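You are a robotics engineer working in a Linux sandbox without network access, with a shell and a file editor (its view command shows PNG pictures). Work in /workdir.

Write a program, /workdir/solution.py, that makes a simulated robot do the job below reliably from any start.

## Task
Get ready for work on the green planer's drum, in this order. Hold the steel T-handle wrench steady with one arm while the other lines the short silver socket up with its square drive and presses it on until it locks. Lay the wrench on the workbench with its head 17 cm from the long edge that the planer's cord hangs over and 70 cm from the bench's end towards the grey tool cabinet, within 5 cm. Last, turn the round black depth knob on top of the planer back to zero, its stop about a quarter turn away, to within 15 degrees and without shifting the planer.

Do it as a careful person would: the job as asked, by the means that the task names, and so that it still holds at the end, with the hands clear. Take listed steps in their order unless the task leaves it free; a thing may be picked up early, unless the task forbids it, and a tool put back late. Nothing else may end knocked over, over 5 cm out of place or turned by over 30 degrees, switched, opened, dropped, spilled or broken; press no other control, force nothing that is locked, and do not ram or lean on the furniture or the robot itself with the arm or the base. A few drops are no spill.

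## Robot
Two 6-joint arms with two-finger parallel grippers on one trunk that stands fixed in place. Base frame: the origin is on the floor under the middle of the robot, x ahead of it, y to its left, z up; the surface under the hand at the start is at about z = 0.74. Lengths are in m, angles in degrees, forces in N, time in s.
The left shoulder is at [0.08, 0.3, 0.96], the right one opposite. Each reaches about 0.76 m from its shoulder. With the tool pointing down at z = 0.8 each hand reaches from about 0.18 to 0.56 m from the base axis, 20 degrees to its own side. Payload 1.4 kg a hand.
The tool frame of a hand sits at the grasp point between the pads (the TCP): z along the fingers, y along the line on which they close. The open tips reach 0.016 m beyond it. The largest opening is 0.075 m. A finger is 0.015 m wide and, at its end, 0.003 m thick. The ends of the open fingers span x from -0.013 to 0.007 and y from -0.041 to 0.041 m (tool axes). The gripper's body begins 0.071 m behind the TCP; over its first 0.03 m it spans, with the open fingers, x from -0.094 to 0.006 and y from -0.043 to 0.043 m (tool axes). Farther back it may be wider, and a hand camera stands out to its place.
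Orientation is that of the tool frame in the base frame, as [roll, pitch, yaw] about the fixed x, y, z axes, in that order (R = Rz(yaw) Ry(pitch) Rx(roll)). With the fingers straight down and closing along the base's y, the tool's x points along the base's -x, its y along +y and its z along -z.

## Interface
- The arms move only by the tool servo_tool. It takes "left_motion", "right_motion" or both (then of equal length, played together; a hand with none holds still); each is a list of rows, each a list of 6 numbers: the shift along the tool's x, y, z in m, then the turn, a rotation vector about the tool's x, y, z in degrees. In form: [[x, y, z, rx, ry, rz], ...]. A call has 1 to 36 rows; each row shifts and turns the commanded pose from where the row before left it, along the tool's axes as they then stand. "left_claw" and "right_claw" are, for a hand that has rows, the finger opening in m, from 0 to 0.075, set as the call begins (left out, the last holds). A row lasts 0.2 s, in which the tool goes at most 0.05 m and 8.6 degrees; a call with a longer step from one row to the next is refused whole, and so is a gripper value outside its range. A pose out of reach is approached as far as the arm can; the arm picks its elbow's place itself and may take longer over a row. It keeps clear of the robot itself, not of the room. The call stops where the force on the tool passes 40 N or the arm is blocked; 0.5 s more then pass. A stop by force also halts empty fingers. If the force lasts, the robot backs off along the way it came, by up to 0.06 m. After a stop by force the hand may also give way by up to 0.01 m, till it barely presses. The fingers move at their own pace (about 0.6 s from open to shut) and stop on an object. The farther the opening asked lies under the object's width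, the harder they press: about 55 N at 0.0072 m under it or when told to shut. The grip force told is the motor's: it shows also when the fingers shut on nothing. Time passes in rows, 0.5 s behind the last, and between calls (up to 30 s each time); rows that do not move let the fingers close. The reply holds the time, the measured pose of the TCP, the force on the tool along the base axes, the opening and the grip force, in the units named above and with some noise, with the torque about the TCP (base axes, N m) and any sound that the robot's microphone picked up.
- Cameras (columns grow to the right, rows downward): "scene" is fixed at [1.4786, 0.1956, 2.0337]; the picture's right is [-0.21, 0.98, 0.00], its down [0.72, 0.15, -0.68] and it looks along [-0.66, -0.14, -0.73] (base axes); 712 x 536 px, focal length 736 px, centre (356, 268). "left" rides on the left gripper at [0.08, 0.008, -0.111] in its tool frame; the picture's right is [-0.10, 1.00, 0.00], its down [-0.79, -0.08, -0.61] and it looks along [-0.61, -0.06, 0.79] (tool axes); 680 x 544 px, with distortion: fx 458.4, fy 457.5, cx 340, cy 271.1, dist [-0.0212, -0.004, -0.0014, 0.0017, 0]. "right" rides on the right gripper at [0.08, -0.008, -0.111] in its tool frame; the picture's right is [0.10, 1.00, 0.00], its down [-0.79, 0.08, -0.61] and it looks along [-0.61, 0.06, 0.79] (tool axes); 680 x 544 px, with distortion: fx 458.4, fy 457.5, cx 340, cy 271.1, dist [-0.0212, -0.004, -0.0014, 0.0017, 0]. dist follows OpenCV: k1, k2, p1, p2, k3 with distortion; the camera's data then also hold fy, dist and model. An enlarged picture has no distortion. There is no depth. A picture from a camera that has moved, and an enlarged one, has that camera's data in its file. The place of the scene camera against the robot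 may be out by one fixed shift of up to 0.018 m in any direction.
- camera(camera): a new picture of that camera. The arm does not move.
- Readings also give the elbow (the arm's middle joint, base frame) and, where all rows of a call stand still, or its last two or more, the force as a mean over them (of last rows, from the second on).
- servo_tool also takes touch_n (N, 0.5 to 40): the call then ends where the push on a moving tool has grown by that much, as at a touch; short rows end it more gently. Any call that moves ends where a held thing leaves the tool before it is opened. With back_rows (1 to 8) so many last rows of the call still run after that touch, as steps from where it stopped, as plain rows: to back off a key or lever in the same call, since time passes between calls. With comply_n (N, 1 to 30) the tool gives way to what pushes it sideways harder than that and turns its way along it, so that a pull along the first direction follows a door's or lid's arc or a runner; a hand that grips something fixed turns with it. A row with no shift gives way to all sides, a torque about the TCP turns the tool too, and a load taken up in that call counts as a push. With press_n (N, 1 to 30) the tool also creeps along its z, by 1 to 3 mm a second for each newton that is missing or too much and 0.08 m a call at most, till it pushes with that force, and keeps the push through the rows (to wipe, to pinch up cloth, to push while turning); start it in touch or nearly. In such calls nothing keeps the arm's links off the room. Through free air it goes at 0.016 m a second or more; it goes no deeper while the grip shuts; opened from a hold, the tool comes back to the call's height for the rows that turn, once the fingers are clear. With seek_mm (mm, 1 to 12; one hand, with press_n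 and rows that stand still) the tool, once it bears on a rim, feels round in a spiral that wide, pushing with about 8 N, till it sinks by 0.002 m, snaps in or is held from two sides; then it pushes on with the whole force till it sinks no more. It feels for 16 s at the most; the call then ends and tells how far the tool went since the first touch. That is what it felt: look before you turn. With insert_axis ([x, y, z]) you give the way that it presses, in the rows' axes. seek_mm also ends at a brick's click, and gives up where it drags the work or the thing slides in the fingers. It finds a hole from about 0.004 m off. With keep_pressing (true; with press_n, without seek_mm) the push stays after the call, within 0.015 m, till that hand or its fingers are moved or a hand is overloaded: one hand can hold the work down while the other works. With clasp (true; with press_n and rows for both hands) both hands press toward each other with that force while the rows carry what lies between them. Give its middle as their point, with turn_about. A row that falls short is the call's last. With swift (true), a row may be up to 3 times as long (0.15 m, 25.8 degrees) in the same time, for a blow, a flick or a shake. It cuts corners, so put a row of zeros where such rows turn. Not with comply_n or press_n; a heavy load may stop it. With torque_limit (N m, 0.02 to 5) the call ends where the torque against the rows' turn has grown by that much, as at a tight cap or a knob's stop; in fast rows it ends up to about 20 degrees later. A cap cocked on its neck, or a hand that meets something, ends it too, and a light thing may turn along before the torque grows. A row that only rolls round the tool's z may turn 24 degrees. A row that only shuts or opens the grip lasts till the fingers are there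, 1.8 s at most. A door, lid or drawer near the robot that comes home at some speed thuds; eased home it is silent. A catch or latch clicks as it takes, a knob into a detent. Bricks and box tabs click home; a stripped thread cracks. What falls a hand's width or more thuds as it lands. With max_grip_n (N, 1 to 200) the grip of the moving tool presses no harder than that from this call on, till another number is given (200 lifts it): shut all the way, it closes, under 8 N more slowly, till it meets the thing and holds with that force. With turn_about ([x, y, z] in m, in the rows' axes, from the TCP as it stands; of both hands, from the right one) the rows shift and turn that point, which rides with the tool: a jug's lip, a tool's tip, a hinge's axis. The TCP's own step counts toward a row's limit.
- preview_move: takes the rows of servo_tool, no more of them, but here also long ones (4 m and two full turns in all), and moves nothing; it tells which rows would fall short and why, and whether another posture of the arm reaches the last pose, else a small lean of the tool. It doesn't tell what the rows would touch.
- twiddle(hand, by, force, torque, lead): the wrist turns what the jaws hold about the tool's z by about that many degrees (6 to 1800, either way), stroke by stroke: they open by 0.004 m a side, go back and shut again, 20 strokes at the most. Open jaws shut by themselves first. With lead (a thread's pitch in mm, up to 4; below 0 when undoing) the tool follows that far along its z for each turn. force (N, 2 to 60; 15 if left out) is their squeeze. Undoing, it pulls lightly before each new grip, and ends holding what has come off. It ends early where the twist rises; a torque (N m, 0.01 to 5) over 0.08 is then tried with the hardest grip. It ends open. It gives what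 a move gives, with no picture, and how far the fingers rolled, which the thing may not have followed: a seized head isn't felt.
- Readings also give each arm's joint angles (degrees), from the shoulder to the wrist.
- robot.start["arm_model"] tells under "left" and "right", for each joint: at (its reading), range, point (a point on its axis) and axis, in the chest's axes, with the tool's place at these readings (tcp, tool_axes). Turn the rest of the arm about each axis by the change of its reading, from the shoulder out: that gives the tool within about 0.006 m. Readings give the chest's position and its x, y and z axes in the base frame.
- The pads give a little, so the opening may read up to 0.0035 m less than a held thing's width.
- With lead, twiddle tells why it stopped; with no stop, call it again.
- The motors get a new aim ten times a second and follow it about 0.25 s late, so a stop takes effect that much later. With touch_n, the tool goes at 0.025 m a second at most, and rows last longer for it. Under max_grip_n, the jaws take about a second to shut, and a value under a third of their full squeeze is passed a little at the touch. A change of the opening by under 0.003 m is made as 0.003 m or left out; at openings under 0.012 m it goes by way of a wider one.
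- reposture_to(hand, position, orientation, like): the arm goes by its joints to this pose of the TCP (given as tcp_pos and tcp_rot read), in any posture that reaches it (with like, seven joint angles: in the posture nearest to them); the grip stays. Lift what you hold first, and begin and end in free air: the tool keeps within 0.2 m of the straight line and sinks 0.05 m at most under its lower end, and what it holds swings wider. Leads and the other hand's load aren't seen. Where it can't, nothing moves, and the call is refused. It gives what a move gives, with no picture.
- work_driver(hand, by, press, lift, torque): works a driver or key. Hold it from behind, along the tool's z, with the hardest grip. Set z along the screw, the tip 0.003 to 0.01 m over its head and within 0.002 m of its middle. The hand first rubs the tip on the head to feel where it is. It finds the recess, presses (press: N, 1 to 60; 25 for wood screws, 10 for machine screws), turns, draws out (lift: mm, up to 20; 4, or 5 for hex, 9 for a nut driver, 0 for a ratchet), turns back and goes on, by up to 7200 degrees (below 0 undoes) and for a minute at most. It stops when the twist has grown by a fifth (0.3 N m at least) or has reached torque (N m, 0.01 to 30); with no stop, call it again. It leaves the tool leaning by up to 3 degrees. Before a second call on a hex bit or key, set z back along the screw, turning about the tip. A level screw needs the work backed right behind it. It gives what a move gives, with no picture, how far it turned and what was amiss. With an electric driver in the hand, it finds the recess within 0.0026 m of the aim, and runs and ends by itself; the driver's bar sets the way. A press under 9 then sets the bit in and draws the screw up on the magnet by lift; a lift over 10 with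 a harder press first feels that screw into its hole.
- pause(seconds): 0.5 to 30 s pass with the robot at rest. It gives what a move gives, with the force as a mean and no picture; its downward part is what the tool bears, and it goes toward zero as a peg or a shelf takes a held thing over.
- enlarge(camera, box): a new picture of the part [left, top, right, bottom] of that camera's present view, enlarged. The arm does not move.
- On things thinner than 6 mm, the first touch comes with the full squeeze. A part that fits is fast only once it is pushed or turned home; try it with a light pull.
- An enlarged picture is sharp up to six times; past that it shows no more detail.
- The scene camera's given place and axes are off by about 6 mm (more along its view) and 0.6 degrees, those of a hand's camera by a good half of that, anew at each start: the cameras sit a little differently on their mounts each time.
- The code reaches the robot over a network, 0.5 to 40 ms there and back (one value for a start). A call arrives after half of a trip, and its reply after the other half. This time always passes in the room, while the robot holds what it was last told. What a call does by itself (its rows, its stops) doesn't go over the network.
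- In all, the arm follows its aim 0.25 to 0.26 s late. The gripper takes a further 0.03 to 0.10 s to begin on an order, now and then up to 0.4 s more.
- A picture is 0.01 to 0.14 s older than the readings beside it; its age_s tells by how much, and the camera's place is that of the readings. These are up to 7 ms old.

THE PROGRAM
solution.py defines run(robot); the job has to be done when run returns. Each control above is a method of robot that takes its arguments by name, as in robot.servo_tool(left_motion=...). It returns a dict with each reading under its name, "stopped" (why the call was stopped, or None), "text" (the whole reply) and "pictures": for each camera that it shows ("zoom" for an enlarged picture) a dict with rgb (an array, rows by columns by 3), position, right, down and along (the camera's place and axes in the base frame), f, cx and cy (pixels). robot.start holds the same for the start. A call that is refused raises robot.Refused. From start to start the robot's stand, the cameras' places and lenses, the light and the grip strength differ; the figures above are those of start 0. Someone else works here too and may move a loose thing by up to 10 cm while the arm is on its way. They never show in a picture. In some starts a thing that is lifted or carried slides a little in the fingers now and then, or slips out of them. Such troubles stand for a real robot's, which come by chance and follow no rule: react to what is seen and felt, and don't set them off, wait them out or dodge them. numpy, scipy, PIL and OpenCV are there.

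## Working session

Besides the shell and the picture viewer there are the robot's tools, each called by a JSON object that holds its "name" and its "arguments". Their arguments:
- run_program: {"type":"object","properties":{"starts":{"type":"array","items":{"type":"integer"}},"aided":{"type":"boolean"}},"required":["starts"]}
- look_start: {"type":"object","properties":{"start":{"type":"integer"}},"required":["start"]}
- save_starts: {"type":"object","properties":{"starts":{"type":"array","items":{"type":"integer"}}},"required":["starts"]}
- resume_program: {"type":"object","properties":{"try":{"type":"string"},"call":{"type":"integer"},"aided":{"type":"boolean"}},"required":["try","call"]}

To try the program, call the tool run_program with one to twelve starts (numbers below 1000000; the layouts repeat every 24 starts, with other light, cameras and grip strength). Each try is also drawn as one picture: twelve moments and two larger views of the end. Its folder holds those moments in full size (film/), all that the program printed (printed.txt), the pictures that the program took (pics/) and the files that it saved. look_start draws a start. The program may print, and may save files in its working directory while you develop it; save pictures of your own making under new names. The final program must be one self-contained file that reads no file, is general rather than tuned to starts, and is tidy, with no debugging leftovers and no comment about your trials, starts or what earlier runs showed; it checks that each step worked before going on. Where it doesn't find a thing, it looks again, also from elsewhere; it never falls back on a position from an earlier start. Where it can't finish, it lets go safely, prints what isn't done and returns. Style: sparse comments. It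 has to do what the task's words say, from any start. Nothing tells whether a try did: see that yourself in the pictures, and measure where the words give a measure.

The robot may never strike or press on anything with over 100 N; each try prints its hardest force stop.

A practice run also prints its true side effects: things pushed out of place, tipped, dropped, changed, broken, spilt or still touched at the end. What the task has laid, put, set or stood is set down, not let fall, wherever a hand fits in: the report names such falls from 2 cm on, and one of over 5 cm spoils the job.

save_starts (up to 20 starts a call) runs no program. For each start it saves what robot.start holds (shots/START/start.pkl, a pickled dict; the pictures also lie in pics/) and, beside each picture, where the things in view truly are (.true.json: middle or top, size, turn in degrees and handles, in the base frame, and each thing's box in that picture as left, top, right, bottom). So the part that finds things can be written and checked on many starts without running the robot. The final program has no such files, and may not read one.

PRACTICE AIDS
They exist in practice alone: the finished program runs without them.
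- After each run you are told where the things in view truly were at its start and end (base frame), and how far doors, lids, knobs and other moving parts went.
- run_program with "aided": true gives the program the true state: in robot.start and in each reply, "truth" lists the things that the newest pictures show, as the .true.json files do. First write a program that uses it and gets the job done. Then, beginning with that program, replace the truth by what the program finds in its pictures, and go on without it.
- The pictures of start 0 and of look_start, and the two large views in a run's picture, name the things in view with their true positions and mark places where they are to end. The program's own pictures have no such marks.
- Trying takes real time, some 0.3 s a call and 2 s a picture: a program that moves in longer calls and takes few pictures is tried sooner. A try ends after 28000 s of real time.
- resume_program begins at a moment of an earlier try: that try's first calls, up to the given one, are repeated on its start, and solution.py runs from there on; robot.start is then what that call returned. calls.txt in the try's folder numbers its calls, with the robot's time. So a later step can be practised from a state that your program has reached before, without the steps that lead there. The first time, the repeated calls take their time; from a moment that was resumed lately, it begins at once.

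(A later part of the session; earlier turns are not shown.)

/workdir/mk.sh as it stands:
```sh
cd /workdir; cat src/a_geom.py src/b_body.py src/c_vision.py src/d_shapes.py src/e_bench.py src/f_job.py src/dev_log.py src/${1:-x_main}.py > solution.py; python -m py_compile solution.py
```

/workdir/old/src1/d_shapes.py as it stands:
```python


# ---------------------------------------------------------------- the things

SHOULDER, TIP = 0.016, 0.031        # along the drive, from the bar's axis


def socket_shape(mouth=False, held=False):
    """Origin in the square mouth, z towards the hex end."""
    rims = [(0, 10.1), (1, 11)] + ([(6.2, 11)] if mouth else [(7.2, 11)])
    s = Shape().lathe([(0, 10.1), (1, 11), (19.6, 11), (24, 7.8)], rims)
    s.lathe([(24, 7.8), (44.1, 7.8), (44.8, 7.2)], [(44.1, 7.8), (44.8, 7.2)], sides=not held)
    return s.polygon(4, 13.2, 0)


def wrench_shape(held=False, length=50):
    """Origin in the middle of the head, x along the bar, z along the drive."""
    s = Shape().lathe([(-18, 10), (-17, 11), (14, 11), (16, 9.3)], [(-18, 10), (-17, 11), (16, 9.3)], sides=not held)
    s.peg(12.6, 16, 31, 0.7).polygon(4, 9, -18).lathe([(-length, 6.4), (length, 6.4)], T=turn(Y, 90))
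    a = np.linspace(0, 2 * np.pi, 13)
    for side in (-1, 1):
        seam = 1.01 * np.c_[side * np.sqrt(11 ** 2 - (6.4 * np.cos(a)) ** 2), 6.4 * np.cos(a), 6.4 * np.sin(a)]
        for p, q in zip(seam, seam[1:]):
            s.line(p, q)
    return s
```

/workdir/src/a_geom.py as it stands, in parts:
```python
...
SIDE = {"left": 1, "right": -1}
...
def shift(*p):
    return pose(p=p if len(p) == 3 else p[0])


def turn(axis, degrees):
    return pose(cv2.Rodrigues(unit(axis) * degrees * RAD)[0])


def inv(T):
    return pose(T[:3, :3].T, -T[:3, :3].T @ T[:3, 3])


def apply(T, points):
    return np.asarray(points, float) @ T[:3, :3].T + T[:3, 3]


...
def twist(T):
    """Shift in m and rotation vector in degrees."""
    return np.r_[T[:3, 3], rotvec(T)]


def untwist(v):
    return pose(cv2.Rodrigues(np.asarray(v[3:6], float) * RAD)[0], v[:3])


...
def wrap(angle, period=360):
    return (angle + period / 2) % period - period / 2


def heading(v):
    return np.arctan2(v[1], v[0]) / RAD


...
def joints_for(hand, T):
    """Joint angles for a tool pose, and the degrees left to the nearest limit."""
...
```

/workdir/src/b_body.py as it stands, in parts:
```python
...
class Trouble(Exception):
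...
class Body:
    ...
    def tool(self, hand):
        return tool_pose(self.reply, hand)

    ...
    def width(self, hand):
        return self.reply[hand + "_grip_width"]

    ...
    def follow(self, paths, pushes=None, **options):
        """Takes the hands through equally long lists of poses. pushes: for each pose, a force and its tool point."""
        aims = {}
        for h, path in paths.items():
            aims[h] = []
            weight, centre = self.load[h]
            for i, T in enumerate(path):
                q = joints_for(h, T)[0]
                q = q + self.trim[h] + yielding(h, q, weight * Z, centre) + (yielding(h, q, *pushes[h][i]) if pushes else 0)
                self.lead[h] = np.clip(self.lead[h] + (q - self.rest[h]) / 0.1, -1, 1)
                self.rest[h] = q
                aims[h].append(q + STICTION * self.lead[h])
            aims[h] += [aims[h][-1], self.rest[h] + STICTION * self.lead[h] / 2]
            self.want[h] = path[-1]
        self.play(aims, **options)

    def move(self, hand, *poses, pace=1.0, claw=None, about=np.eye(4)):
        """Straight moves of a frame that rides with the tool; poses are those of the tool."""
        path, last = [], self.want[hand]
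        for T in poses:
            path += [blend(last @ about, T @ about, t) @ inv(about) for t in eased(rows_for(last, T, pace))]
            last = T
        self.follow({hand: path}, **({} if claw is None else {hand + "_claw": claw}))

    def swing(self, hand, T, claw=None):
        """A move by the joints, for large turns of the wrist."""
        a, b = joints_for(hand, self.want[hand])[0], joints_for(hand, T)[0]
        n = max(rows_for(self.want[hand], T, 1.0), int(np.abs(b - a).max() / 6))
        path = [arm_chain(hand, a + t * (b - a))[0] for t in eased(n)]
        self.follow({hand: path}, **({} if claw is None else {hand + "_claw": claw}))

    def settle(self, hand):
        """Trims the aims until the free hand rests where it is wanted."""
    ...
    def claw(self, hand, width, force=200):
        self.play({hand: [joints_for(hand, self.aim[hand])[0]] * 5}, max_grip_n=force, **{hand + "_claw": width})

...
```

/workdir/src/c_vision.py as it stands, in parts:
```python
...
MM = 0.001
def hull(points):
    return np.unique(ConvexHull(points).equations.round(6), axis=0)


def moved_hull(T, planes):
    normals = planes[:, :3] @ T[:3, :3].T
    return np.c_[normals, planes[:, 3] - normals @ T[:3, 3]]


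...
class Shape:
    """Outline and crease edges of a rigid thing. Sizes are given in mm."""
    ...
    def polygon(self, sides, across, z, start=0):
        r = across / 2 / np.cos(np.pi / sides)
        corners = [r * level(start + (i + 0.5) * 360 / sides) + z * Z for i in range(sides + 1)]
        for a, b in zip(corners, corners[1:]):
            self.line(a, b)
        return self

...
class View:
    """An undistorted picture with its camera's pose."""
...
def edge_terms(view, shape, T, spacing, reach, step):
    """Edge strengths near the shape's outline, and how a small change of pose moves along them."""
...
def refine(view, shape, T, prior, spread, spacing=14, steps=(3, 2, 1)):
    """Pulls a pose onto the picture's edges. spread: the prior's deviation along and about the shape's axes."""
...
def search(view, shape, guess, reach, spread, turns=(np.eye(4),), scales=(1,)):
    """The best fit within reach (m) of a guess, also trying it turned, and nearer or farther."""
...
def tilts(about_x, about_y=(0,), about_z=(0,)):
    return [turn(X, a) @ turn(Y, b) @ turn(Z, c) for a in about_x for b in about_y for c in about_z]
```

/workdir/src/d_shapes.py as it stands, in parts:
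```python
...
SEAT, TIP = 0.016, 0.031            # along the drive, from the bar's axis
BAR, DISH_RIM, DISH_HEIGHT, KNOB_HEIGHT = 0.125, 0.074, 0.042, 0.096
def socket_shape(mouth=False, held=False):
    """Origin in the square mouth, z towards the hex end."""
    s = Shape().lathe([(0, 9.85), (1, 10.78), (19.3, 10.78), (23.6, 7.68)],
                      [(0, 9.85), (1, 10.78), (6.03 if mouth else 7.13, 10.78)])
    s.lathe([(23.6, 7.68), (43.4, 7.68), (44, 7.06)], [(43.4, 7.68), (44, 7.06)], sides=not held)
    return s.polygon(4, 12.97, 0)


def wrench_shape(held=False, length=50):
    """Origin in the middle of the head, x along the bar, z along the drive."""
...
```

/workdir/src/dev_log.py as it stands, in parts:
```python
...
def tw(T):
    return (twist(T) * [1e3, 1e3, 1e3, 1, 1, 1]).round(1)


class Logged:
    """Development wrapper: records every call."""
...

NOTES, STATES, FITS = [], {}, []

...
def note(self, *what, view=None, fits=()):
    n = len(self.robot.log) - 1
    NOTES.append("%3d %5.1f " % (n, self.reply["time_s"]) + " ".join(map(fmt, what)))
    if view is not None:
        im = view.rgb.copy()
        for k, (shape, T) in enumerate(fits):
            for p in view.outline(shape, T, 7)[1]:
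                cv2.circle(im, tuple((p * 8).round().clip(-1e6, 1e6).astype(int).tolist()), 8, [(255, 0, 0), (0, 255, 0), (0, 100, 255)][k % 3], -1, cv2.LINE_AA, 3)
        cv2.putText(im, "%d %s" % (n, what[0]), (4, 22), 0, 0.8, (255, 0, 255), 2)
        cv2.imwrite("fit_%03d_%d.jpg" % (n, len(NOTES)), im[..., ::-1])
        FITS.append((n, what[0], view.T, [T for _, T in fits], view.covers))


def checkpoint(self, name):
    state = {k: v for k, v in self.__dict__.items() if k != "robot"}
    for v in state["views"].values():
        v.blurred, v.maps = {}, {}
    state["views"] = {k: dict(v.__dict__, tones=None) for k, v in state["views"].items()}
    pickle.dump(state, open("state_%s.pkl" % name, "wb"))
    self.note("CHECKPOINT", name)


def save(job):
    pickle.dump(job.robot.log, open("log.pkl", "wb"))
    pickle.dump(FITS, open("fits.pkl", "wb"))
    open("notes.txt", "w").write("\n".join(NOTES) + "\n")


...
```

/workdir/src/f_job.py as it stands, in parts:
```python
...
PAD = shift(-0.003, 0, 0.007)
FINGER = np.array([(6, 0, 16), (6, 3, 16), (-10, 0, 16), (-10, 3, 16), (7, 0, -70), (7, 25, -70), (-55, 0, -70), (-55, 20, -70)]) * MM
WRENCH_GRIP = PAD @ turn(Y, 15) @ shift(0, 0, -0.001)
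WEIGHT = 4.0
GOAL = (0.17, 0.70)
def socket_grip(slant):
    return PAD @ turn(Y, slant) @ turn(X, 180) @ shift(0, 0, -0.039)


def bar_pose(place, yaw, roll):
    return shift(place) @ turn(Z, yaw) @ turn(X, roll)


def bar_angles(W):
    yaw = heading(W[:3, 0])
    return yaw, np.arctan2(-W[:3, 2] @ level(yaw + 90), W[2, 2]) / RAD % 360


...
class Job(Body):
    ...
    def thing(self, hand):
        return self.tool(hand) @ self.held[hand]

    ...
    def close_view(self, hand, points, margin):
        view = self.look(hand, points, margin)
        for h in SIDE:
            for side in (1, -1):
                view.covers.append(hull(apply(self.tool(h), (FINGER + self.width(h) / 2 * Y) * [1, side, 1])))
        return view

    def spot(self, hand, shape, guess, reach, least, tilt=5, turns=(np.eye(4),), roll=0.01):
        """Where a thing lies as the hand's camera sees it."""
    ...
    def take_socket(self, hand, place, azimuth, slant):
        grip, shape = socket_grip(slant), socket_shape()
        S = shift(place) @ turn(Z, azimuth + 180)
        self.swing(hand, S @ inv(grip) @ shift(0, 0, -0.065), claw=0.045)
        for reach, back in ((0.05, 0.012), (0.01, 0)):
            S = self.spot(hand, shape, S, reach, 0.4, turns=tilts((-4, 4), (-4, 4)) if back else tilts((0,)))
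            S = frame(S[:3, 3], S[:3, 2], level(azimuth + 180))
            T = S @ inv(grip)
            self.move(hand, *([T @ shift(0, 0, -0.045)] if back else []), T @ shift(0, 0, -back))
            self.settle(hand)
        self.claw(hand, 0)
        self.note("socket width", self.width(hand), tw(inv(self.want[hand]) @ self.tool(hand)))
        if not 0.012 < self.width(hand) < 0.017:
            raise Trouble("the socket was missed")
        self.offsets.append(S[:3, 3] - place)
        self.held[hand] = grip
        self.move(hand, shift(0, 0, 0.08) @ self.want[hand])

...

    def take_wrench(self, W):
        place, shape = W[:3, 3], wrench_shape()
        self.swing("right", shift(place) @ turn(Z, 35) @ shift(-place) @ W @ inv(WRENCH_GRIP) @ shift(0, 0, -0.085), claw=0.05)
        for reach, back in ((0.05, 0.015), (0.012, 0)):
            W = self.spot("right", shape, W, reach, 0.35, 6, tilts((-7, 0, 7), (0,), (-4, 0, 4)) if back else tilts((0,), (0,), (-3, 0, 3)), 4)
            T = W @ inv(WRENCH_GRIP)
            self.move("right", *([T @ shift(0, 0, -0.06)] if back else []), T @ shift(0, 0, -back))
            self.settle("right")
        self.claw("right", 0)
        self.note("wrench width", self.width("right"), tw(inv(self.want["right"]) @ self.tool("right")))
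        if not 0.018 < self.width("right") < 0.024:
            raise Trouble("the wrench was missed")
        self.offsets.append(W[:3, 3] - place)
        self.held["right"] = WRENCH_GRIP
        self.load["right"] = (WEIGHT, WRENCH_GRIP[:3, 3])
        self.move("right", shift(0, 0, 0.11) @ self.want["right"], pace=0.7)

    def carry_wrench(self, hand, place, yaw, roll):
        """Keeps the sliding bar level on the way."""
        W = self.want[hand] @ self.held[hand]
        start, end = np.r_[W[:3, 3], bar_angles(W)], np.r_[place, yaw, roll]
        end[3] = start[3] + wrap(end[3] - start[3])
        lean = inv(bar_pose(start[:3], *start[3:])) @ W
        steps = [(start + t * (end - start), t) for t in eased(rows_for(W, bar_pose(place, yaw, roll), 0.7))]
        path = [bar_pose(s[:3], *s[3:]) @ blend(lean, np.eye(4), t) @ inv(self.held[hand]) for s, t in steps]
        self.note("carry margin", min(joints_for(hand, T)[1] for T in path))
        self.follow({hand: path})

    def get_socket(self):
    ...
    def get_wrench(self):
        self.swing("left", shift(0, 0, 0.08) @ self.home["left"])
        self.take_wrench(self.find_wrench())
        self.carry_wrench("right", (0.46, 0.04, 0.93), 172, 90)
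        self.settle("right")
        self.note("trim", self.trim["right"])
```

```bash
cd /workdir; for r in 005 006 007; do echo == $r; sed -n '/^def main/,$p' runs/${r}_start0/solution.py | head -70; cat runs/${r}_start0/printed.txt | head -20; done | cut -c1-220 | head -150
```

```text
== 005
def main(robot):
    b = B(robot)
    h = 'left'
    T0 = b.T(h)
    for i in range(3):
        b.servo(left_motion=[[0] * 6])
        print('zero', twist(inv(T0) @ b.T(h)) * [1e3, 1e3, 1e3, 1, 1, 1])
    L = frame([0.40, 0.04, 0.93], -Y, -X)
    R = frame([0.40, -0.04, 0.93], Y, -X)
    print(joints_for('left', L), joints_for('right', R))
    b.go('left', L, 2)
    b.go('right', R @ turn(Z, -60) , 2)
    b.zoom('scene', [0.4, 0, 0.93], 120)
    robot.camera(camera='left'); robot.camera(camera='right')
    for ax in range(3):
        T0 = b.T(h)
        for st in [1] * 6 + [-1] * 8:
            row = [0] * 6; row[ax] = st * 0.001
            b.servo(left_motion=[row])
            print('step', ax, st, (twist(inv(T0) @ b.T(h)) * [1e3, 1e3, 1e3, 1, 1, 1]).round(1), b.last['left_force'])
    b.go('right', slant([0.36, -0.2, 0.9], 0, 0), 0)
    b.go('left', frame([0.36, -0.03, 0.86], -Y, -X) , 0)
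    b.go('right', frame([0.36, -0.12, 1.0], unit([0, .6, -.8]), -X), 0)
    robot.camera(camera='right')
    b.go('right', slant([0.36, -0.3, 0.9], 0, 0), 0)
    # stiffness
    for tilt in (0, 40):
        G = shift(0.40, 0.08, 0.80) @ turn(X, -tilt) @ slant([0, 0, 0], 0, 0)
        b.go('left', shift(0, 0, 0.08) @ G, 0, left_claw=0.0)
        b.go('left', G, 1)
        b.go('left', shift(0, 0, -0.03) @ G, 0)
        T0 = b.T(h)
        for i in range(16):
            b.servo(left_motion=[[*(T0[:3, :3].T @ [0, 0, -0.003]), 0, 0, 0], [0] * 6, [0] * 6])
            print('press', i, (b.T(h)[:3, 3] * 1e3).round(1), rotvec(inv(T0) @ b.T(h)).round(1), b.last['left_mean force'], b.last['left_joint angles'])
            if b.last['stopped'] or b.last['left_mean force'][2] > 25: break
        b.go('left', shift(0, 0, 0.05) @ G, 0)
zero [-0.0014 -0.2     0.0011  0.      0.      0.    ]
zero [-0.0014 -0.2     0.0011  0.      0.      0.    ]
zero [-0.0014 -0.2     0.0011  0.      0.      0.    ]
(array([-13.6778,  43.3784, 121.9471, -75.3255,  76.3222, -90.    ]), np.float64(11.677776115085635)) (array([ 13.6778,  43.3784, 121.9471, -75.3255, -76.3222,  90.    ]), np.float64(11.677776115085635))
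go left 0 left over [ 3.035   3.3641 -0.5307  0.1043  0.7006 -0.6994] F [2.2, -0.1, 0.7]
go left 1 left over [ 0.1003  0.7024  0.4965 -0.3001 -0.1003 -0.0997] F [0.0, 1.0, 2.4]
go left 2 left over [-0.1005 -1.1995  0.3019 -0.1    -0.1     0.0001] F [-0.9, -0.5, -0.2]
go right 0 left over [ 4.9174  0.794  -0.1351 -0.4084  0.3451  0.7006] F [1.0, 0.3, 2.9]
go right 1 left over [ 0.3098 -0.0628  0.1003 -0.0134 -0.0498  0.1   ] F [0.1, -0.8, 2.2]
go right 2 left over [ 0.2597 -0.15    0.1003 -0.0134 -0.05    0.    ] F [0.5, 0.2, 2.0]
step 0 1 [ 1.7  2.6  0.3 -0.4  0.1 -0.6] [2.4, 0.3, -2.6]
step 0 1 [ 2.6  3.5 -0.3 -0.4  0.1 -0.8] [1.9, -0.4, -2.0]
step 0 1 [ 2.6  3.5 -0.1 -0.4  0.1 -0.9] [1.7, 0.5, -0.8]
step 0 1 [ 4.2  4.8 -0.2 -0.5  0.1 -1.2] [1.9, -0.8, -2.4]
step 0 1 [ 5.   5.3 -0.3 -0.5  0.1 -1.4] [2.8, 0.0, -2.5]
step 0 1 [ 6.5  6.5 -0.7 -0.6  0.1 -1.7] [4.0, -0.7, -2.4]
step 0 -1 [ 6.4  6.5 -0.8 -0.6  0.1 -1.7] [2.7, 0.6, -3.3]
step 0 -1 [ 6.3  6.5 -1.  -0.6  0.1 -1.7] [1.3, -0.6, -2.3]
step 0 -1 [ 6.   6.4 -1.3 -0.6  0.1 -1.7] [-0.8, -1.1, -1.2]
step 0 -1 [ 5.5  6.1 -1.1 -0.6  0.1 -1.6] [-3.7, 1.4, 1.1]
== 006
def main(robot):
    b = Body(robot)
    G = pick(b, 'right', SOCK, 0.74 + 0.042, 0, 20, 0.05)
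    spot = np.array([0.39, 0.03, 0.782])
    P = slant(spot, 45, 20)
    b.move('right', shift(0, 0, 0.06) @ P, straight=False)
    b.move('right', shift(0, 0, 0.01) @ P); b.settle('right', shift(0, 0, 0.01) @ P)
    b.move('right', shift(0, 0, -0.016) @ b.aim['right'], speed=0.3)
    tr(b, SOCK)
    b.claw('right', 0.045)
    b.move('right', shift(0, 0, 0.09) @ b.aim['right'], speed=0.5)
    tr(b, SOCK)
    pick(b, 'right', BAR, 0.792, -45, 15, 0.05)
    tr(b, HEAD)
    d = level(80)
    A = frame([0.47, 0.02, 0.93], d, np.cross(Z, d))
    R = A @ shift(0, 0, -0.021) @ turn(Y, -15)
    b.move('right', shift(0, -0.1, 0) @ R, straight=False, speed=0.7)
    tr(b, HEAD, BAR)
    pick(b, 'left', SOCK, 0.782, -45, 25, 0.05)
    L = A @ turn(Z, 0) @ turn(X, 180) @ shift(0, 0, -0.042) @ turn(Y, -25)
    b.move('left', shift(0.08 * d) @ L, straight=False, speed=0.7)
    b.move('right', R); b.settle('right', R)
    b.move('left', shift(0.03 * d) @ L); b.settle('left', shift(0.03 * d) @ L)
    tr(b, HEAD, BAR, SOCK)
    for h in SIDE:
        robot.camera(camera=h)
        zoom(b, h, apply(A, [0, 0, 0.02]), 90)
    zoom(b, 'scene', apply(A, [0, 0, 0.02]), 60)
    print(b.reply['text'])
target [ 0.47  -0.3    0.782]
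False (np.float64(0.0012449899597989321), np.float64(0.14142134714927362))
width 0.0149 54.3
   truth ten millimetre socket {'centre': [0.471, -0.301, 0.763], 'yaw': -93.0, 'tilt': 2}
   truth ten millimetre socket {'centre': [0.467, -0.301, 0.812], 'yaw': -93.0, 'tilt': 3}
in hand [ 0.0062 -0.0004  0.0204] 0.0149
   truth ten millimetre socket {'centre': [0.397, 0.02, 0.763], 'yaw': -59.0, 'tilt': 4}
   truth ten millimetre socket {'centre': [0.398, 0.021, 0.762], 'yaw': -59.0, 'tilt': 0}
target [ 0.543 -0.154  0.792]
False (np.float64(0.0025019992006393714), np.float64(0.3724771480941668))
width 0.0205 55.0
   truth t-handle bar {'centre': [0.542, -0.155, 0.788], 'axis': [0.71, -0.71, 0.0], 'now': 0.0}
   truth t-handle bar {'centre': [0.538, -0.157, 0.835], 'axis': [0.71, -0.71, -0.02], 'now': 0.0001}
in hand [ 0.0036 -0.0044  0.0047] 0.0205
   truth sliding t-handle {'centre': [0.539, -0.159, 0.828], 'yaw': -45.0, 'tilt': 176}
   truth sliding t-handle {'centre': [0.476, -0.091, 0.899], 'yaw': -12.0, 'tilt': 93}
   truth t-handle bar {'centre': [0.472, -0.097, 0.9], 'axis': [0.97, -0.21, -0.12], 'now': 0.0001}
target [0.398 0.021 0.782]
False (np.float64(0.003215587038162659), np.float64(0.806225674230611))
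width 0.0149 55.2
== 007
def main(robot):
    b = resumed(robot, [('006_start0', 86)])
    d = level(80)
    A = frame([0.47, 0.02, 0.93], d, np.cross(Z, d))
    R = A @ shift(0, 0, -0.021) @ turn(Y, -15)
    for roll in (0, 45, 90):
        L = A @ turn(Z, roll) @ turn(X, 180) @ shift(0, 0, -0.042) @ turn(Y, -25)
        b.move('left', shift(0.022 * d + [-0.012, 0, -0.003]) @ L)
        tr(b, HEAD, BAR, SOCK)
        zoom(b, 'left', apply(b.tool('left') @ turn(Y, 25), [0, 0, 0.05]), 113)
        zoom(b, 'left', apply(b.tool('left') @ turn(Y, 25), [0, 0, 0.02]), 113)
        zoom(b, 'scene', apply(A, [0, 0, 0.02]), 60)
    for k, off in enumerate(([-0.012, 0, -0.035], [-0.012, 0, 0.035], [0.02, 0, 0.04])):
        L = A @ turn(Z, 30) @ turn(X, 180) @ shift(0, 0, -0.042) @ turn(Y, -25)
        b.move('left', shift(0.04 * d) @ shift(off) @ L)
        tr(b, HEAD, BAR, SOCK)
        robot.camera(camera='right')
        zoom(b, 'right', apply(b.tool('left') @ turn(Y, 25), [0, 0, 0.04]), 70)
[(np.float64(0.00819618042600635), np.float64(1.3003630713236392)), (np.float64(0.02764616249836043), np.float64(4.933786108441056))]
   truth sliding t-handle {'centre': [0.476, 0.007, 0.918], 'yaw': -11.0, 'tilt': 92}
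   truth t-handle bar {'centre': [0.473, 0.001, 0.918], 'axis': [0.98, -0.2, -0.04], 'now': 0.0002}
   truth ten millimetre socket {'centre': [0.485, 0.067, 0.914], 'yaw': -4.0, 'tilt': 89}
   truth sliding t-handle {'centre': [0.476, 0.007, 0.918], 'yaw': -11.0, 'tilt': 92}
   truth t-handle bar {'centre': [0.473, 0.001, 0.919], 'axis': [0.98, -0.2, -0.04], 'now': 0.0002}
   truth ten millimetre socket {'centre': [0.475, 0.069, 0.904], 'yaw': -2.0, 'tilt': 85}
   truth sliding t-handle {'centre': [0.476, 0.007, 0.918], 'yaw': -11.0, 'tilt': 92}
   truth t-handle bar {'centre': [0.473, 0.001, 0.919], 'axis': [0.98, -0.2, -0.04], 'now': 0.0002}
   truth ten millimetre socket {'centre': [0.469, 0.07, 0.916], 'yaw': 16.0, 'tilt': 83}
   truth sliding t-handle {'centre': [0.476, 0.008, 0.919], 'yaw': -11.0, 'tilt': 92}
   truth t-handle bar {'centre': [0.473, 0.001, 0.919], 'axis': [0.98, -0.2, -0.04], 'now': 0.0002}
   truth ten millimetre socket {'centre': [0.485, 0.081, 0.883], 'yaw': -3.0, 'tilt': 85}
   truth sliding t-handle {'centre': [0.476, 0.008, 0.919], 'yaw': -11.0, 'tilt': 92}
   truth t-handle bar {'centre': [0.473, 0.001, 0.919], 'axis': [0.98, -0.2, -0.04], 'now': 0.0002}
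   truth ten millimetre socket {'centre': [0.481, 0.082, 0.941], 'yaw': -3.0, 'tilt': 85}
   truth sliding t-handle {'centre': [0.476, 0.008, 0.919], 'yaw': -11.0, 'tilt': 92}
   truth t-handle bar {'centre': [0.473, 0.001, 0.919], 'axis': [0.98, -0.2, -0.04], 'now': 0.0002}
   truth ten millimetre socket {'centre': [0.514, 0.081, 0.958], 'yaw': -3.0, 'tilt': 85}
```

```bash
cd /workdir; python - <<'E'
s=open('src/f_job.py').read()
s=s.replace('''WRENCH_GRIP = PAD @ turn(Y, 15) @ shift(0, 0, -0.001)
''','')
s=s.replace('''def bar_pose(''','''def wrench_grip(slant):
    return PAD @ turn(Y, slant) @ shift(0, 0, -0.001)


def fingers(T, width):
    return [hull(apply(T, (FINGER + width / 2 * Y) * [1, side, 1])) for side in (1, -1)]


def in_fingers(shape, grip, width):
    shape.hulls += fingers(inv(grip), width)
    return shape


def easiest(hand, choices, poses, enough=15):
    """The first choice whose poses leave the joints enough room, else the one that leaves most."""
    return max(choices, key=lambda c: min(enough, *(joints_for(hand, T)[1] for T in poses(c))))


def bar_pose(''',1)
s=s.replace('''        for h in SIDE:
            for side in (1, -1):
                view.covers.append(hull(apply(self.tool(h), (FINGER + self.width(h) / 2 * Y) * [1, side, 1])))
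''','''        view.covers += fingers(self.tool(hand), self.width(hand))
''')
s=s.replace('''S = self.spot(hand, shape, S, reach, 0.4, turns=tilts((-4, 4), (-4, 4)) if back else tilts((0,)))''','''S = self.spot(hand, shape, S, reach, 0.4, 1.5 if back else 4, tilts((-3, 3), (-3, 3)))''')
i=s.index('    def take_wrench'); j=s.index('    def carry_wrench')
s=s[:i]+'''    def take_wrench(self, W):
        def tool_for(W, slant, roll, swivel=0):
            return shift(W[:3, 3]) @ turn(Z, swivel) @ bar_pose(0 * Z, bar_angles(W)[0], roll) @ inv(wrench_grip(slant))

        place, shape = W[:3, 3], wrench_shape()
        slant, roll = easiest("right", [(s, r) for s in (25, 35, 45) for r in (180, 172)],
                              lambda c: [shift(0, 0, z) @ tool_for(W, *c) for z in (0, 0.07)])
        self.swing("right", tool_for(W, slant, roll, 35) @ shift(0, 0, -0.085), claw=0.05)
        for reach, back in ((0.05, 0.015), (0.012, 0)):
            W = self.spot("right", shape, W, reach, 0.35, 6, tilts((-7, 0, 7), (0,), (-4, 0, 4)) if back else tilts((0,), (0,), (-3, 0, 3)), 4)
            T = tool_for(W, slant, roll)
            self.move("right", *([T @ shift(0, 0, -0.06)] if back else []), T @ shift(0, 0, -back))
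            self.settle("right")
        self.claw("right", 0)
        self.note("wrench width", slant, roll, self.width("right"), tw(inv(self.want["right"]) @ self.tool("right")))
        if not 0.018 < self.width("right") < 0.024:
            raise Trouble("the wrench was missed")
        self.offsets.append(W[:3, 3] - place)
        self.held["right"] = wrench_grip(slant)
        self.load["right"] = (WEIGHT, PAD[:3, 3])
        self.move("right", shift(0, 0, 0.07) @ self.want["right"], pace=0.7)

'''+s[j:]
s+='''
    def held_shape(self, hand, mouth=False):
        shape = wrench_shape(held=True) if hand == "right" else socket_shape(mouth, held=True)
        return in_fingers(shape, self.held[hand], self.width(hand))

    def drive(self):
        """The tip of the wrench's drive, in the left arm's reckoning."""
        return self.thing("right") @ self.link @ shift(0, 0, TIP)

    def mouth(self):
        """The socket's mouth against the drive's tip: mm and degrees."""
        v = twist(inv(self.drive()) @ self.thing("left") @ turn(Z, -90))
        return np.r_[v[:3] / MM, v[3:]]

    def left_for(self, drive, v):
        return drive @ untwist(np.r_[np.multiply(v[:3], MM), v[3:6]]) @ turn(Z, 90 + self.roll) @ inv(self.held["left"])

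    def relative(self):
        v = twist(inv(self.drive()) @ self.thing("left") @ turn(Z, -90 - self.roll))
        return np.r_[v[:3] / MM, v[3:]]

    def peek(self):
        """The right camera looks under the bar into the socket's mouth, to see how its square is turned."""
        self.move("left", self.left_for(self.drive(), (0, -28, 40, 0, 0, 0)), about=self.held["left"])
        W, S = self.thing("right"), self.thing("right") @ inv(self.thing("right") @ self.link) @ self.thing("left")
        view = self.close_view("right", [W[:3, 3], apply(W, [0.03, 0, 0]), S[:3, 3]], 0.035)
        shapes = self.held_shape("right"), self.held_shape("left", True)
        wrench = search(view, shapes[0], W, 0.008, [0.003, 0.003, 0.003, 2, 4, 5], tilts((0,), (-4, 0, 4), (-6, -2, 2, 6)), (0.96, 1, 1.04))
        view.covers += [moved_hull(wrench.T, h) for h in wrench_shape(length=BAR / MM).hulls]
        socket = search(view, shapes[1], S, 0.022, [0.008] * 3 + [4, 4, 8], tilts((-3, 3), (-3, 3), range(-45, 45, 15)), (0.92, 1, 1.08))
        square = Shape().polygon(4, 12.97, 0)
        square.hulls = []
        angles = np.arange(-45, 45, 2)
        votes = np.array([edge_terms(view, square, socket.T @ turn(Z, a), 6, 1, 2)[1].max(1).mean() for a in angles])
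        seen = socket.T @ turn(Z, angles[votes.argmax()])
        socket = refine(view, shapes[1], seen, seen, [0.002] * 3 + [3, 3, 3], 9, (2, 1))
        self.held["right"] = inv(self.tool("right")) @ wrench.T
        relative = inv(wrench.T) @ socket.T
        expected = heading((inv(W) @ S)[:3, 0])
        off = wrap(heading(relative[:3, 0]), 90)
        self.link = inv(wrench.T) @ self.thing("left") @ inv(relative @ turn(Z, wrap(expected - heading(relative[:3, 0]))))
        self.roll = wrap(expected - 90 - off + 35, 90) - 35
        self.note("peek", wrench.score, socket.score, votes.max(), np.median(votes), "off", off, "roll", self.roll, "W", tw(inv(W) @ wrench.T), "link", tw(self.link),
                  view=view, fits=[(shapes[0], wrench.T), (shapes[1], socket.T)])
        if min(wrench.score, socket.score) < 0.3:
            raise Trouble("the socket's mouth was not seen")
        return off

    def sight(self, reach):
        """The left camera measures socket and drive against each other."""
        W, S, before = self.thing("right") @ self.link, self.thing("left"), self.relative()
        view = self.close_view("left", [W[:3, 3], apply(S, 0.04 * Z)], 0.018)
        shapes = self.held_shape("right"), self.held_shape("left")
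        socket = search(view, shapes[1], S, reach, [reach / 2] * 3 + [3, 3, 0.01], tilts((0,), (-3, 0, 3)), (0.97, 1, 1.03))
        view.covers += [moved_hull(socket.T, h) for h in socket_shape().hulls]
        wrench = search(view, shapes[0], W, reach, [reach / 2] * 3 + [3, 3, 3], tilts((-3, 3), (-3, 3)), (0.96, 1, 1.04))
        self.held["left"] = inv(self.tool("left")) @ socket.T
        self.link = inv(self.thing("right")) @ wrench.T
        self.roll += self.relative()[5] - before[5]
        self.note("sight", wrench.score, socket.score, "read", before.round(1), "seen", self.relative().round(1), "S", tw(inv(S) @ socket.T),
                  view=view, fits=[(shapes[0], wrench.T), (shapes[1], socket.T)])
        if min(wrench.score, socket.score) < 0.3:
            raise Trouble("socket and drive were not seen together")
        return self.relative()

    def steer(self, drive, start, *keys):
        """Leads the socket through keys: rows, its place and turn against the drive, and the push between the hands."""
        states = [np.array(start, float)]
        for rows, *key in keys:
            states += list(np.linspace(states[-1], key, rows + 1)[1:])
        axis, points = drive[:3, 2], {"left": self.held["left"][:3, 3], "right": apply(self.held["right"], TIP * Z)}
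        self.follow({"left": [self.left_for(drive, v) for v in states[1:]], "right": [self.want["right"]] * (len(states) - 1)},
                    {h: [(-SIDE[h] * v[6] * axis, points[h]) for v in states[1:]] for h in SIDE})
        self.note("steer", self.relative().round(1), self.reply["left_force"], self.reply["right_force"], self.heard)
        return states[-1]

    def catch(self, corner):
        """Dips one corner of the drive into the tilted mouth, slides its walls against it and rights the socket."""
        a, b = corner
        tilt = np.array([-b, a]) * 8.5
        above = (3.5 * a, 3.5 * b, 6, *tilt, 0, 0)
        for _ in range(3):
            self.move("left", self.left_for(self.drive(), above), about=self.held["left"])
            if np.abs(self.sight(0.005)[:3] - above[:3]).max() < 1.5:
                break
        drive = self.drive()
        state = self.steer(drive, above, (5, 3.5 * a, 3.5 * b, -3, *tilt, 0, 3), (5, -3 * a, -3 * b, -3, *tilt, 0, 4),
                           (2, -3 * a, -3 * b, -4, *tilt, 5, 4), (3, -3 * a, -3 * b, -4, *tilt, -5, 4), (2, -3 * a, -3 * b, -4, *tilt, 0, 4),
                           (7, -a, -b, -9, 0, 0, 0, 5), (2, 0, 0, -10, 3, 0, 0, 6), (2, 0, 0, -10, 0, 3, 0, 6),
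                           (2, 0, 0, -10, -3, 0, 0, 6), (2, 0, 0, -10, 0, -3, 0, 6), (1, 0, 0, -10, 0, 0, 0, 6))
        return drive, state

    def fit_socket(self):
        self.link, self.roll = np.eye(4), -25
        self.swing("left", self.left_for(self.drive(), (0, -28, 75, 0, 0, 0)))
        self.settle("left")
        for _ in range(3):
            if abs(self.peek()) < 12:
                break
        self.move("left", self.left_for(self.drive(), (0, 0, 25, 0, 0, 0)), self.left_for(self.drive(), (0, 0, 13, 0, 0, 0)), about=self.held["left"])
        self.sight(0.01)
        self.checkpoint("aligned")
        corners = [(1, 1), (-1, -1), (1, -1), (-1, 1)]
        for corner in corners * 2:
            drive, state = self.catch(corner)
            link = self.link
            if self.sight(0.008)[2] < -4:
                self.heard = ""
                for push in (20, 25, 30, 35, 40):
                    state = self.steer(drive, state, (6 if push == 20 else 2, 0, 0, -15, 0, 0, 0, push))
                    if "snap" in self.heard:
                        break
                state = self.steer(drive, state, (6, 0, 0, -15, 0, 0, 0, 0), (3, 0, 0, -15, 0, 0, 0, -8))
                state = self.steer(drive, state, (3, 0, 0, -15, 0, 0, 0, 0))
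                if self.sight(0.008)[2] < -13:
                    return
            self.steer(drive, state, (6, 0, 0, 12, 0, 0, 0, 0))
            self.link = link
        raise Trouble("the socket did not go on")
'''
open('src/f_job.py','w').write(s)
s=open('src/b_body.py').read()
s=s.replace('''                q = joints_for(h, T)[0]
                q = q +''','''                q, spare = joints_for(h, T)
                if spare < 0:
                    raise Trouble("a pose is out of reach")
                q = q +''')
open('src/b_body.py','w').write(s)
s=open('src/dev_log.py').read()
s=s.replace("n = len(self.robot.log) - 1","n = len(self.robot.log) - 1 + BASE[0]").replace("NOTES, STATES, FITS = [], {}, []","NOTES, BASE, FITS = [], [0], []")
s=s.replace('''    state["views"] =''','''    state["call"] = len(self.robot.log) - 1 + BASE[0]
    state["views"] =''')
s+='''

def resumed(robot, run, name):
    state = pickle.load(open("/workdir/runs/%s/state_%s.pkl" % (run, name), "rb"))
    BASE[0] = state.pop("call", 0)
    job = Job.__new__(Job)
    job.__dict__.update(state)
    job.robot = Logged(robot)
    for k, d in state["views"].items():
        job.views[k] = View(dict(f=d["f"], cx=d["centre"][0] + .5, cy=d["centre"][1] + .5, position=d["T"][:3, 3], along=d["T"][:3, 2], right=d["T"][:3, 0], rgb=d["rgb"]))
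    return job
'''
open('src/dev_log.py','w').write(s)
E
cat > src/x_main.py <<'E'


def run(robot):
    job = Job(Logged(robot))
    try:
        job.get_socket()
        job.checkpoint("socket")
        job.get_wrench()
        job.checkpoint("wrench")
        job.fit_socket()
        job.checkpoint("fitted")
    except Trouble as e:
        print("TROUBLE", e)
    finally:
        save(job)
E
cat > k6.py <<'E'
exec(open('dev.py').read())
exec(open('src/f_job.py').read())
for p in [(.543,-.154,.788),(.543,-.104,.788),(.493,-.104,.788),(.57,-.08,.788)]:
  for sl,ro in [(25,180),(25,172),(35,180),(35,172)]:
    f=lambda sw:shift(p)@turn(Z,sw)@bar_pose(0*Z,135,ro)@inv(wrench_grip(sl))
    a=np.r_[p[0],p[1],p[2]+.07,135,ro]; b=np.r_[.46,.04,.93,172,90]
    print(p,sl,ro,[int(joints_for('right',T)[1]) for T in (f(35)@shift(0,0,-.085),f(0)@shift(0,0,-.06),f(0),shift(0,0,.07)@f(0))],[int(joints_for('right',bar_pose(s[:3],*s[3:])@inv(wrench_grip(sl)))[1]) for s in np.linspace(a,b,8)])
W=bar_pose((.46,.04,.93),172,90)
for v in [(0,-28,75),(0,-28,40),(0,0,13),(0,0,-15)]:
    print(v,[int(joints_for('left',W@shift(np.array(v)*MM+TIP*Z)@turn(Z,90+r)@inv(socket_grip(40)))[1]) for r in range(-90,21,10)])
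E
python k6.py; sh mk.sh
```

```text
(0.543, -0.154, 0.788) 25 180 [49, 31, 40, 28] [28, 50, 57, 56, 53, 47, 31, 10]
(0.543, -0.154, 0.788) 25 172 [57, 47, 55, 42] [42, 56, 56, 55, 52, 46, 28, 10]
(0.543, -0.154, 0.788) 35 180 [67, 39, 49, 36] [36, 55, 55, 54, 49, 44, 25, 7]
(0.543, -0.154, 0.788) 35 172 [66, 49, 53, 50] [50, 54, 54, 53, 47, 40, 23, 7]
(0.543, -0.104, 0.788) 25 180 [44, 23, 32, 18] [18, 45, 54, 54, 52, 47, 31, 10]
(0.543, -0.104, 0.788) 25 172 [54, 41, 49, 36] [36, 52, 53, 52, 50, 45, 29, 10]
(0.543, -0.104, 0.788) 35 180 [62, 29, 39, 27] [27, 50, 52, 52, 49, 44, 25, 7]
(0.543, -0.104, 0.788) 35 172 [71, 43, 47, 42] [42, 50, 51, 50, 48, 41, 23, 7]
(0.493, -0.104, 0.788) 25 180 [49, 31, 41, 29] [29, 49, 52, 52, 51, 46, 30, 10]
(0.493, -0.104, 0.788) 25 172 [58, 43, 46, 43] [43, 49, 51, 51, 49, 45, 28, 10]
(0.493, -0.104, 0.788) 35 180 [64, 35, 43, 33] [33, 47, 49, 50, 47, 42, 25, 7]
(0.493, -0.104, 0.788) 35 172 [60, 38, 43, 43] [43, 47, 49, 49, 45, 39, 23, 7]
(0.57, -0.08, 0.788) 25 180 [37, -12, -7, -22] [-22, 39, 53, 53, 51, 46, 32, 10]
(0.57, -0.08, 0.788) 25 172 [48, 33, 33, 22] [22, 51, 52, 52, 50, 45, 29, 10]
(0.57, -0.08, 0.788) 35 180 [56, 12, 17, -9] [-9, 46, 51, 51, 49, 44, 26, 7]
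(0.57, -0.08, 0.788) 35 172 [66, 39, 40, 32] [32, 49, 50, 50, 47, 42, 24, 7]
(0, -28, 75) [2, 22, 23, 25, 27, 30, 32, 35, 26, 13, 0, -13]
(0, -28, 40) [1, 20, 28, 29, 30, 32, 33, 35, 34, 21, 7, -6]
(0, 0, 13) [6, 24, 31, 32, 33, 34, 35, 36, 35, 21, 7, -6]
(0, 0, -15) [5, 22, 29, 29, 30, 30, 30, 30, 30, 26, 12, -1]
```

```bash
cd /workdir; sed -i 's/(0.46, 0.04, 0.93), 172, 90/(0.47, 0.04, 0.96), 172, 90/; s/off + 35, 90) - 35/off + 40, 90) - 40/' src/f_job.py; sh mk.sh
```

```text
(no output)
```

{"name": "run_program", "arguments": {"starts": [4,5], "aided": true}}

```text
start 4: the program ran to its end; ended at 188 s after 96 calls; force stops 0; side effects: t handle is still touched; socket is still touched; picture: runs/019_start4/film.png
truly, at the start (base frame, m): sliding t-handle middle [0.543, -0.107, 0.781], turned -45.0 degrees; workbench middle top [0.55, 0.08, 0.74], turned -90.0 degrees; planer depth knob middle [0.631, 0.272, 0.814], turned to 90.0 degrees (shut 0.0, open 240.0); ten millimetre socket middle [0.47, -0.25, 0.762], turned -90.0 degrees; try square middle [0.381, 0.434, 0.744], turned 48.0 degrees; t-handle bar middle [0.543, -0.104, 0.788], slid to -0.0 (shut 0.115, open -0.111); planer front shoe middle [0.631, 0.278, 0.744], slid to 0.0007 (shut 0.0, open 0.002); electric planer middle [0.625, 0.409, 0.813], turned -90.0 degrees; steel parts dish middle [0.55, -0.1, 0.761], turned -90.0 degrees; wax tin lid middle [0.55, -0.6, 0.767], turned -90.0 degrees; wax tin middle [0.55, -0.6, 0.755], turned -90.0 degrees; clamp bolt middle [0.698, 0.099, 0.745], turned -64.0 degrees
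truly, at the end (base frame, m): sliding t-handle middle [0.487, 0.048, 0.938], turned -10.0 degrees; workbench middle top [0.55, 0.08, 0.74], turned -90.0 degrees; planer depth knob middle [0.631, 0.272, 0.814], turned to 89.9 degrees (shut 0.0, open 240.0); t-handle bar middle [0.483, 0.042, 0.938], slid to -0.001 (shut 0.115, open -0.111); ten millimetre socket middle [0.492, 0.078, 0.936], turned -162.0 degrees; steel parts dish middle [0.55, -0.1, 0.761], turned -90.0 degrees; clamp bolt middle [0.698, 0.099, 0.745], turned -64.0 degrees; planer front shoe middle [0.631, 0.278, 0.744], slid to 0.0007 (shut 0.0, open 0.002); try square middle [0.382, 0.435, 0.744], turned 48.0 degrees; electric planer middle [0.625, 0.409, 0.813], turned -90.0 degrees
truly, parts that move: planer depth knob turns from 0 (shut) to 240 (open) degrees: 90 at the start, 89.9 to 90 on the way, 89.9 at the end; t-handle bar slides from 115 (shut) to -111 (open) mm: -0 at the start, -1 to -0 on the way, -1 at the end; planer front shoe slides from 0 (shut) to 2 (open) mm: 0.7 at the start, 0.7 to 0.7 on the way, 0.7 at the end

start 5: the program ran to its end; ended at 242 s after 121 calls; force stops 0; side effects: t handle is still touched; socket is still touched; picture: runs/019_start5/film.png
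truly, at the start (base frame, m): sliding t-handle middle [0.493, -0.107, 0.781], turned -45.0 degrees; workbench middle top [0.5, 0.08, 0.74], turned -90.0 degrees; planer depth knob middle [0.583, 0.272, 0.814], turned to 90.0 degrees (shut 0.0, open 240.0); ten millimetre socket middle [0.42, -0.25, 0.762], turned -90.0 degrees; try square middle [0.331, 0.434, 0.744], turned 48.0 degrees; planer front shoe middle [0.583, 0.278, 0.744], slid to 0.0007 (shut 0.0, open 0.002); electric planer middle [0.575, 0.408, 0.813], turned -89.0 degrees; t-handle bar middle [0.493, -0.104, 0.788], slid to -0.0 (shut 0.115, open -0.111); steel parts dish middle [0.5, -0.1, 0.761], turned -90.0 degrees; wax tin lid middle [0.5, -0.6, 0.767], turned -90.0 degrees; wax tin middle [0.5, -0.6, 0.755], turned -90.0 degrees; clamp bolt middle [0.648, 0.099, 0.745], turned -64.0 degrees
truly, at the end (base frame, m): sliding t-handle middle [0.474, 0.044, 0.951], turned -8.0 degrees; workbench middle top [0.5, 0.08, 0.74], turned -90.0 degrees; planer depth knob middle [0.583, 0.272, 0.814], turned to 89.9 degrees (shut 0.0, open 240.0); t-handle bar middle [0.472, 0.037, 0.951], slid to 0.0002 (shut 0.115, open -0.111); ten millimetre socket middle [0.486, 0.099, 0.942], turned 175.0 degrees; steel parts dish middle [0.5, -0.1, 0.761], turned -90.0 degrees; clamp bolt middle [0.648, 0.099, 0.745], turned -64.0 degrees; planer front shoe middle [0.583, 0.278, 0.744], slid to 0.0007 (shut 0.0, open 0.002); electric planer middle [0.575, 0.408, 0.813], turned -89.0 degrees; try square middle [0.333, 0.435, 0.744], turned 48.0 degrees
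truly, parts that move: planer depth knob turns from 0 (shut) to 240 (open) degrees: 90 at the start, 89.9 to 90 on the way, 89.9 at the end; planer front shoe slides from 0 (shut) to 2 (open) mm: 0.7 at the start, 0.7 to 0.7 on the way, 0.7 at the end; t-handle bar slides from 115 (shut) to -111 (open) mm: -0 at the start, -0.1 to 0.4 on the way, 0.2 at the end
TROUBLE the socket did not go on
```

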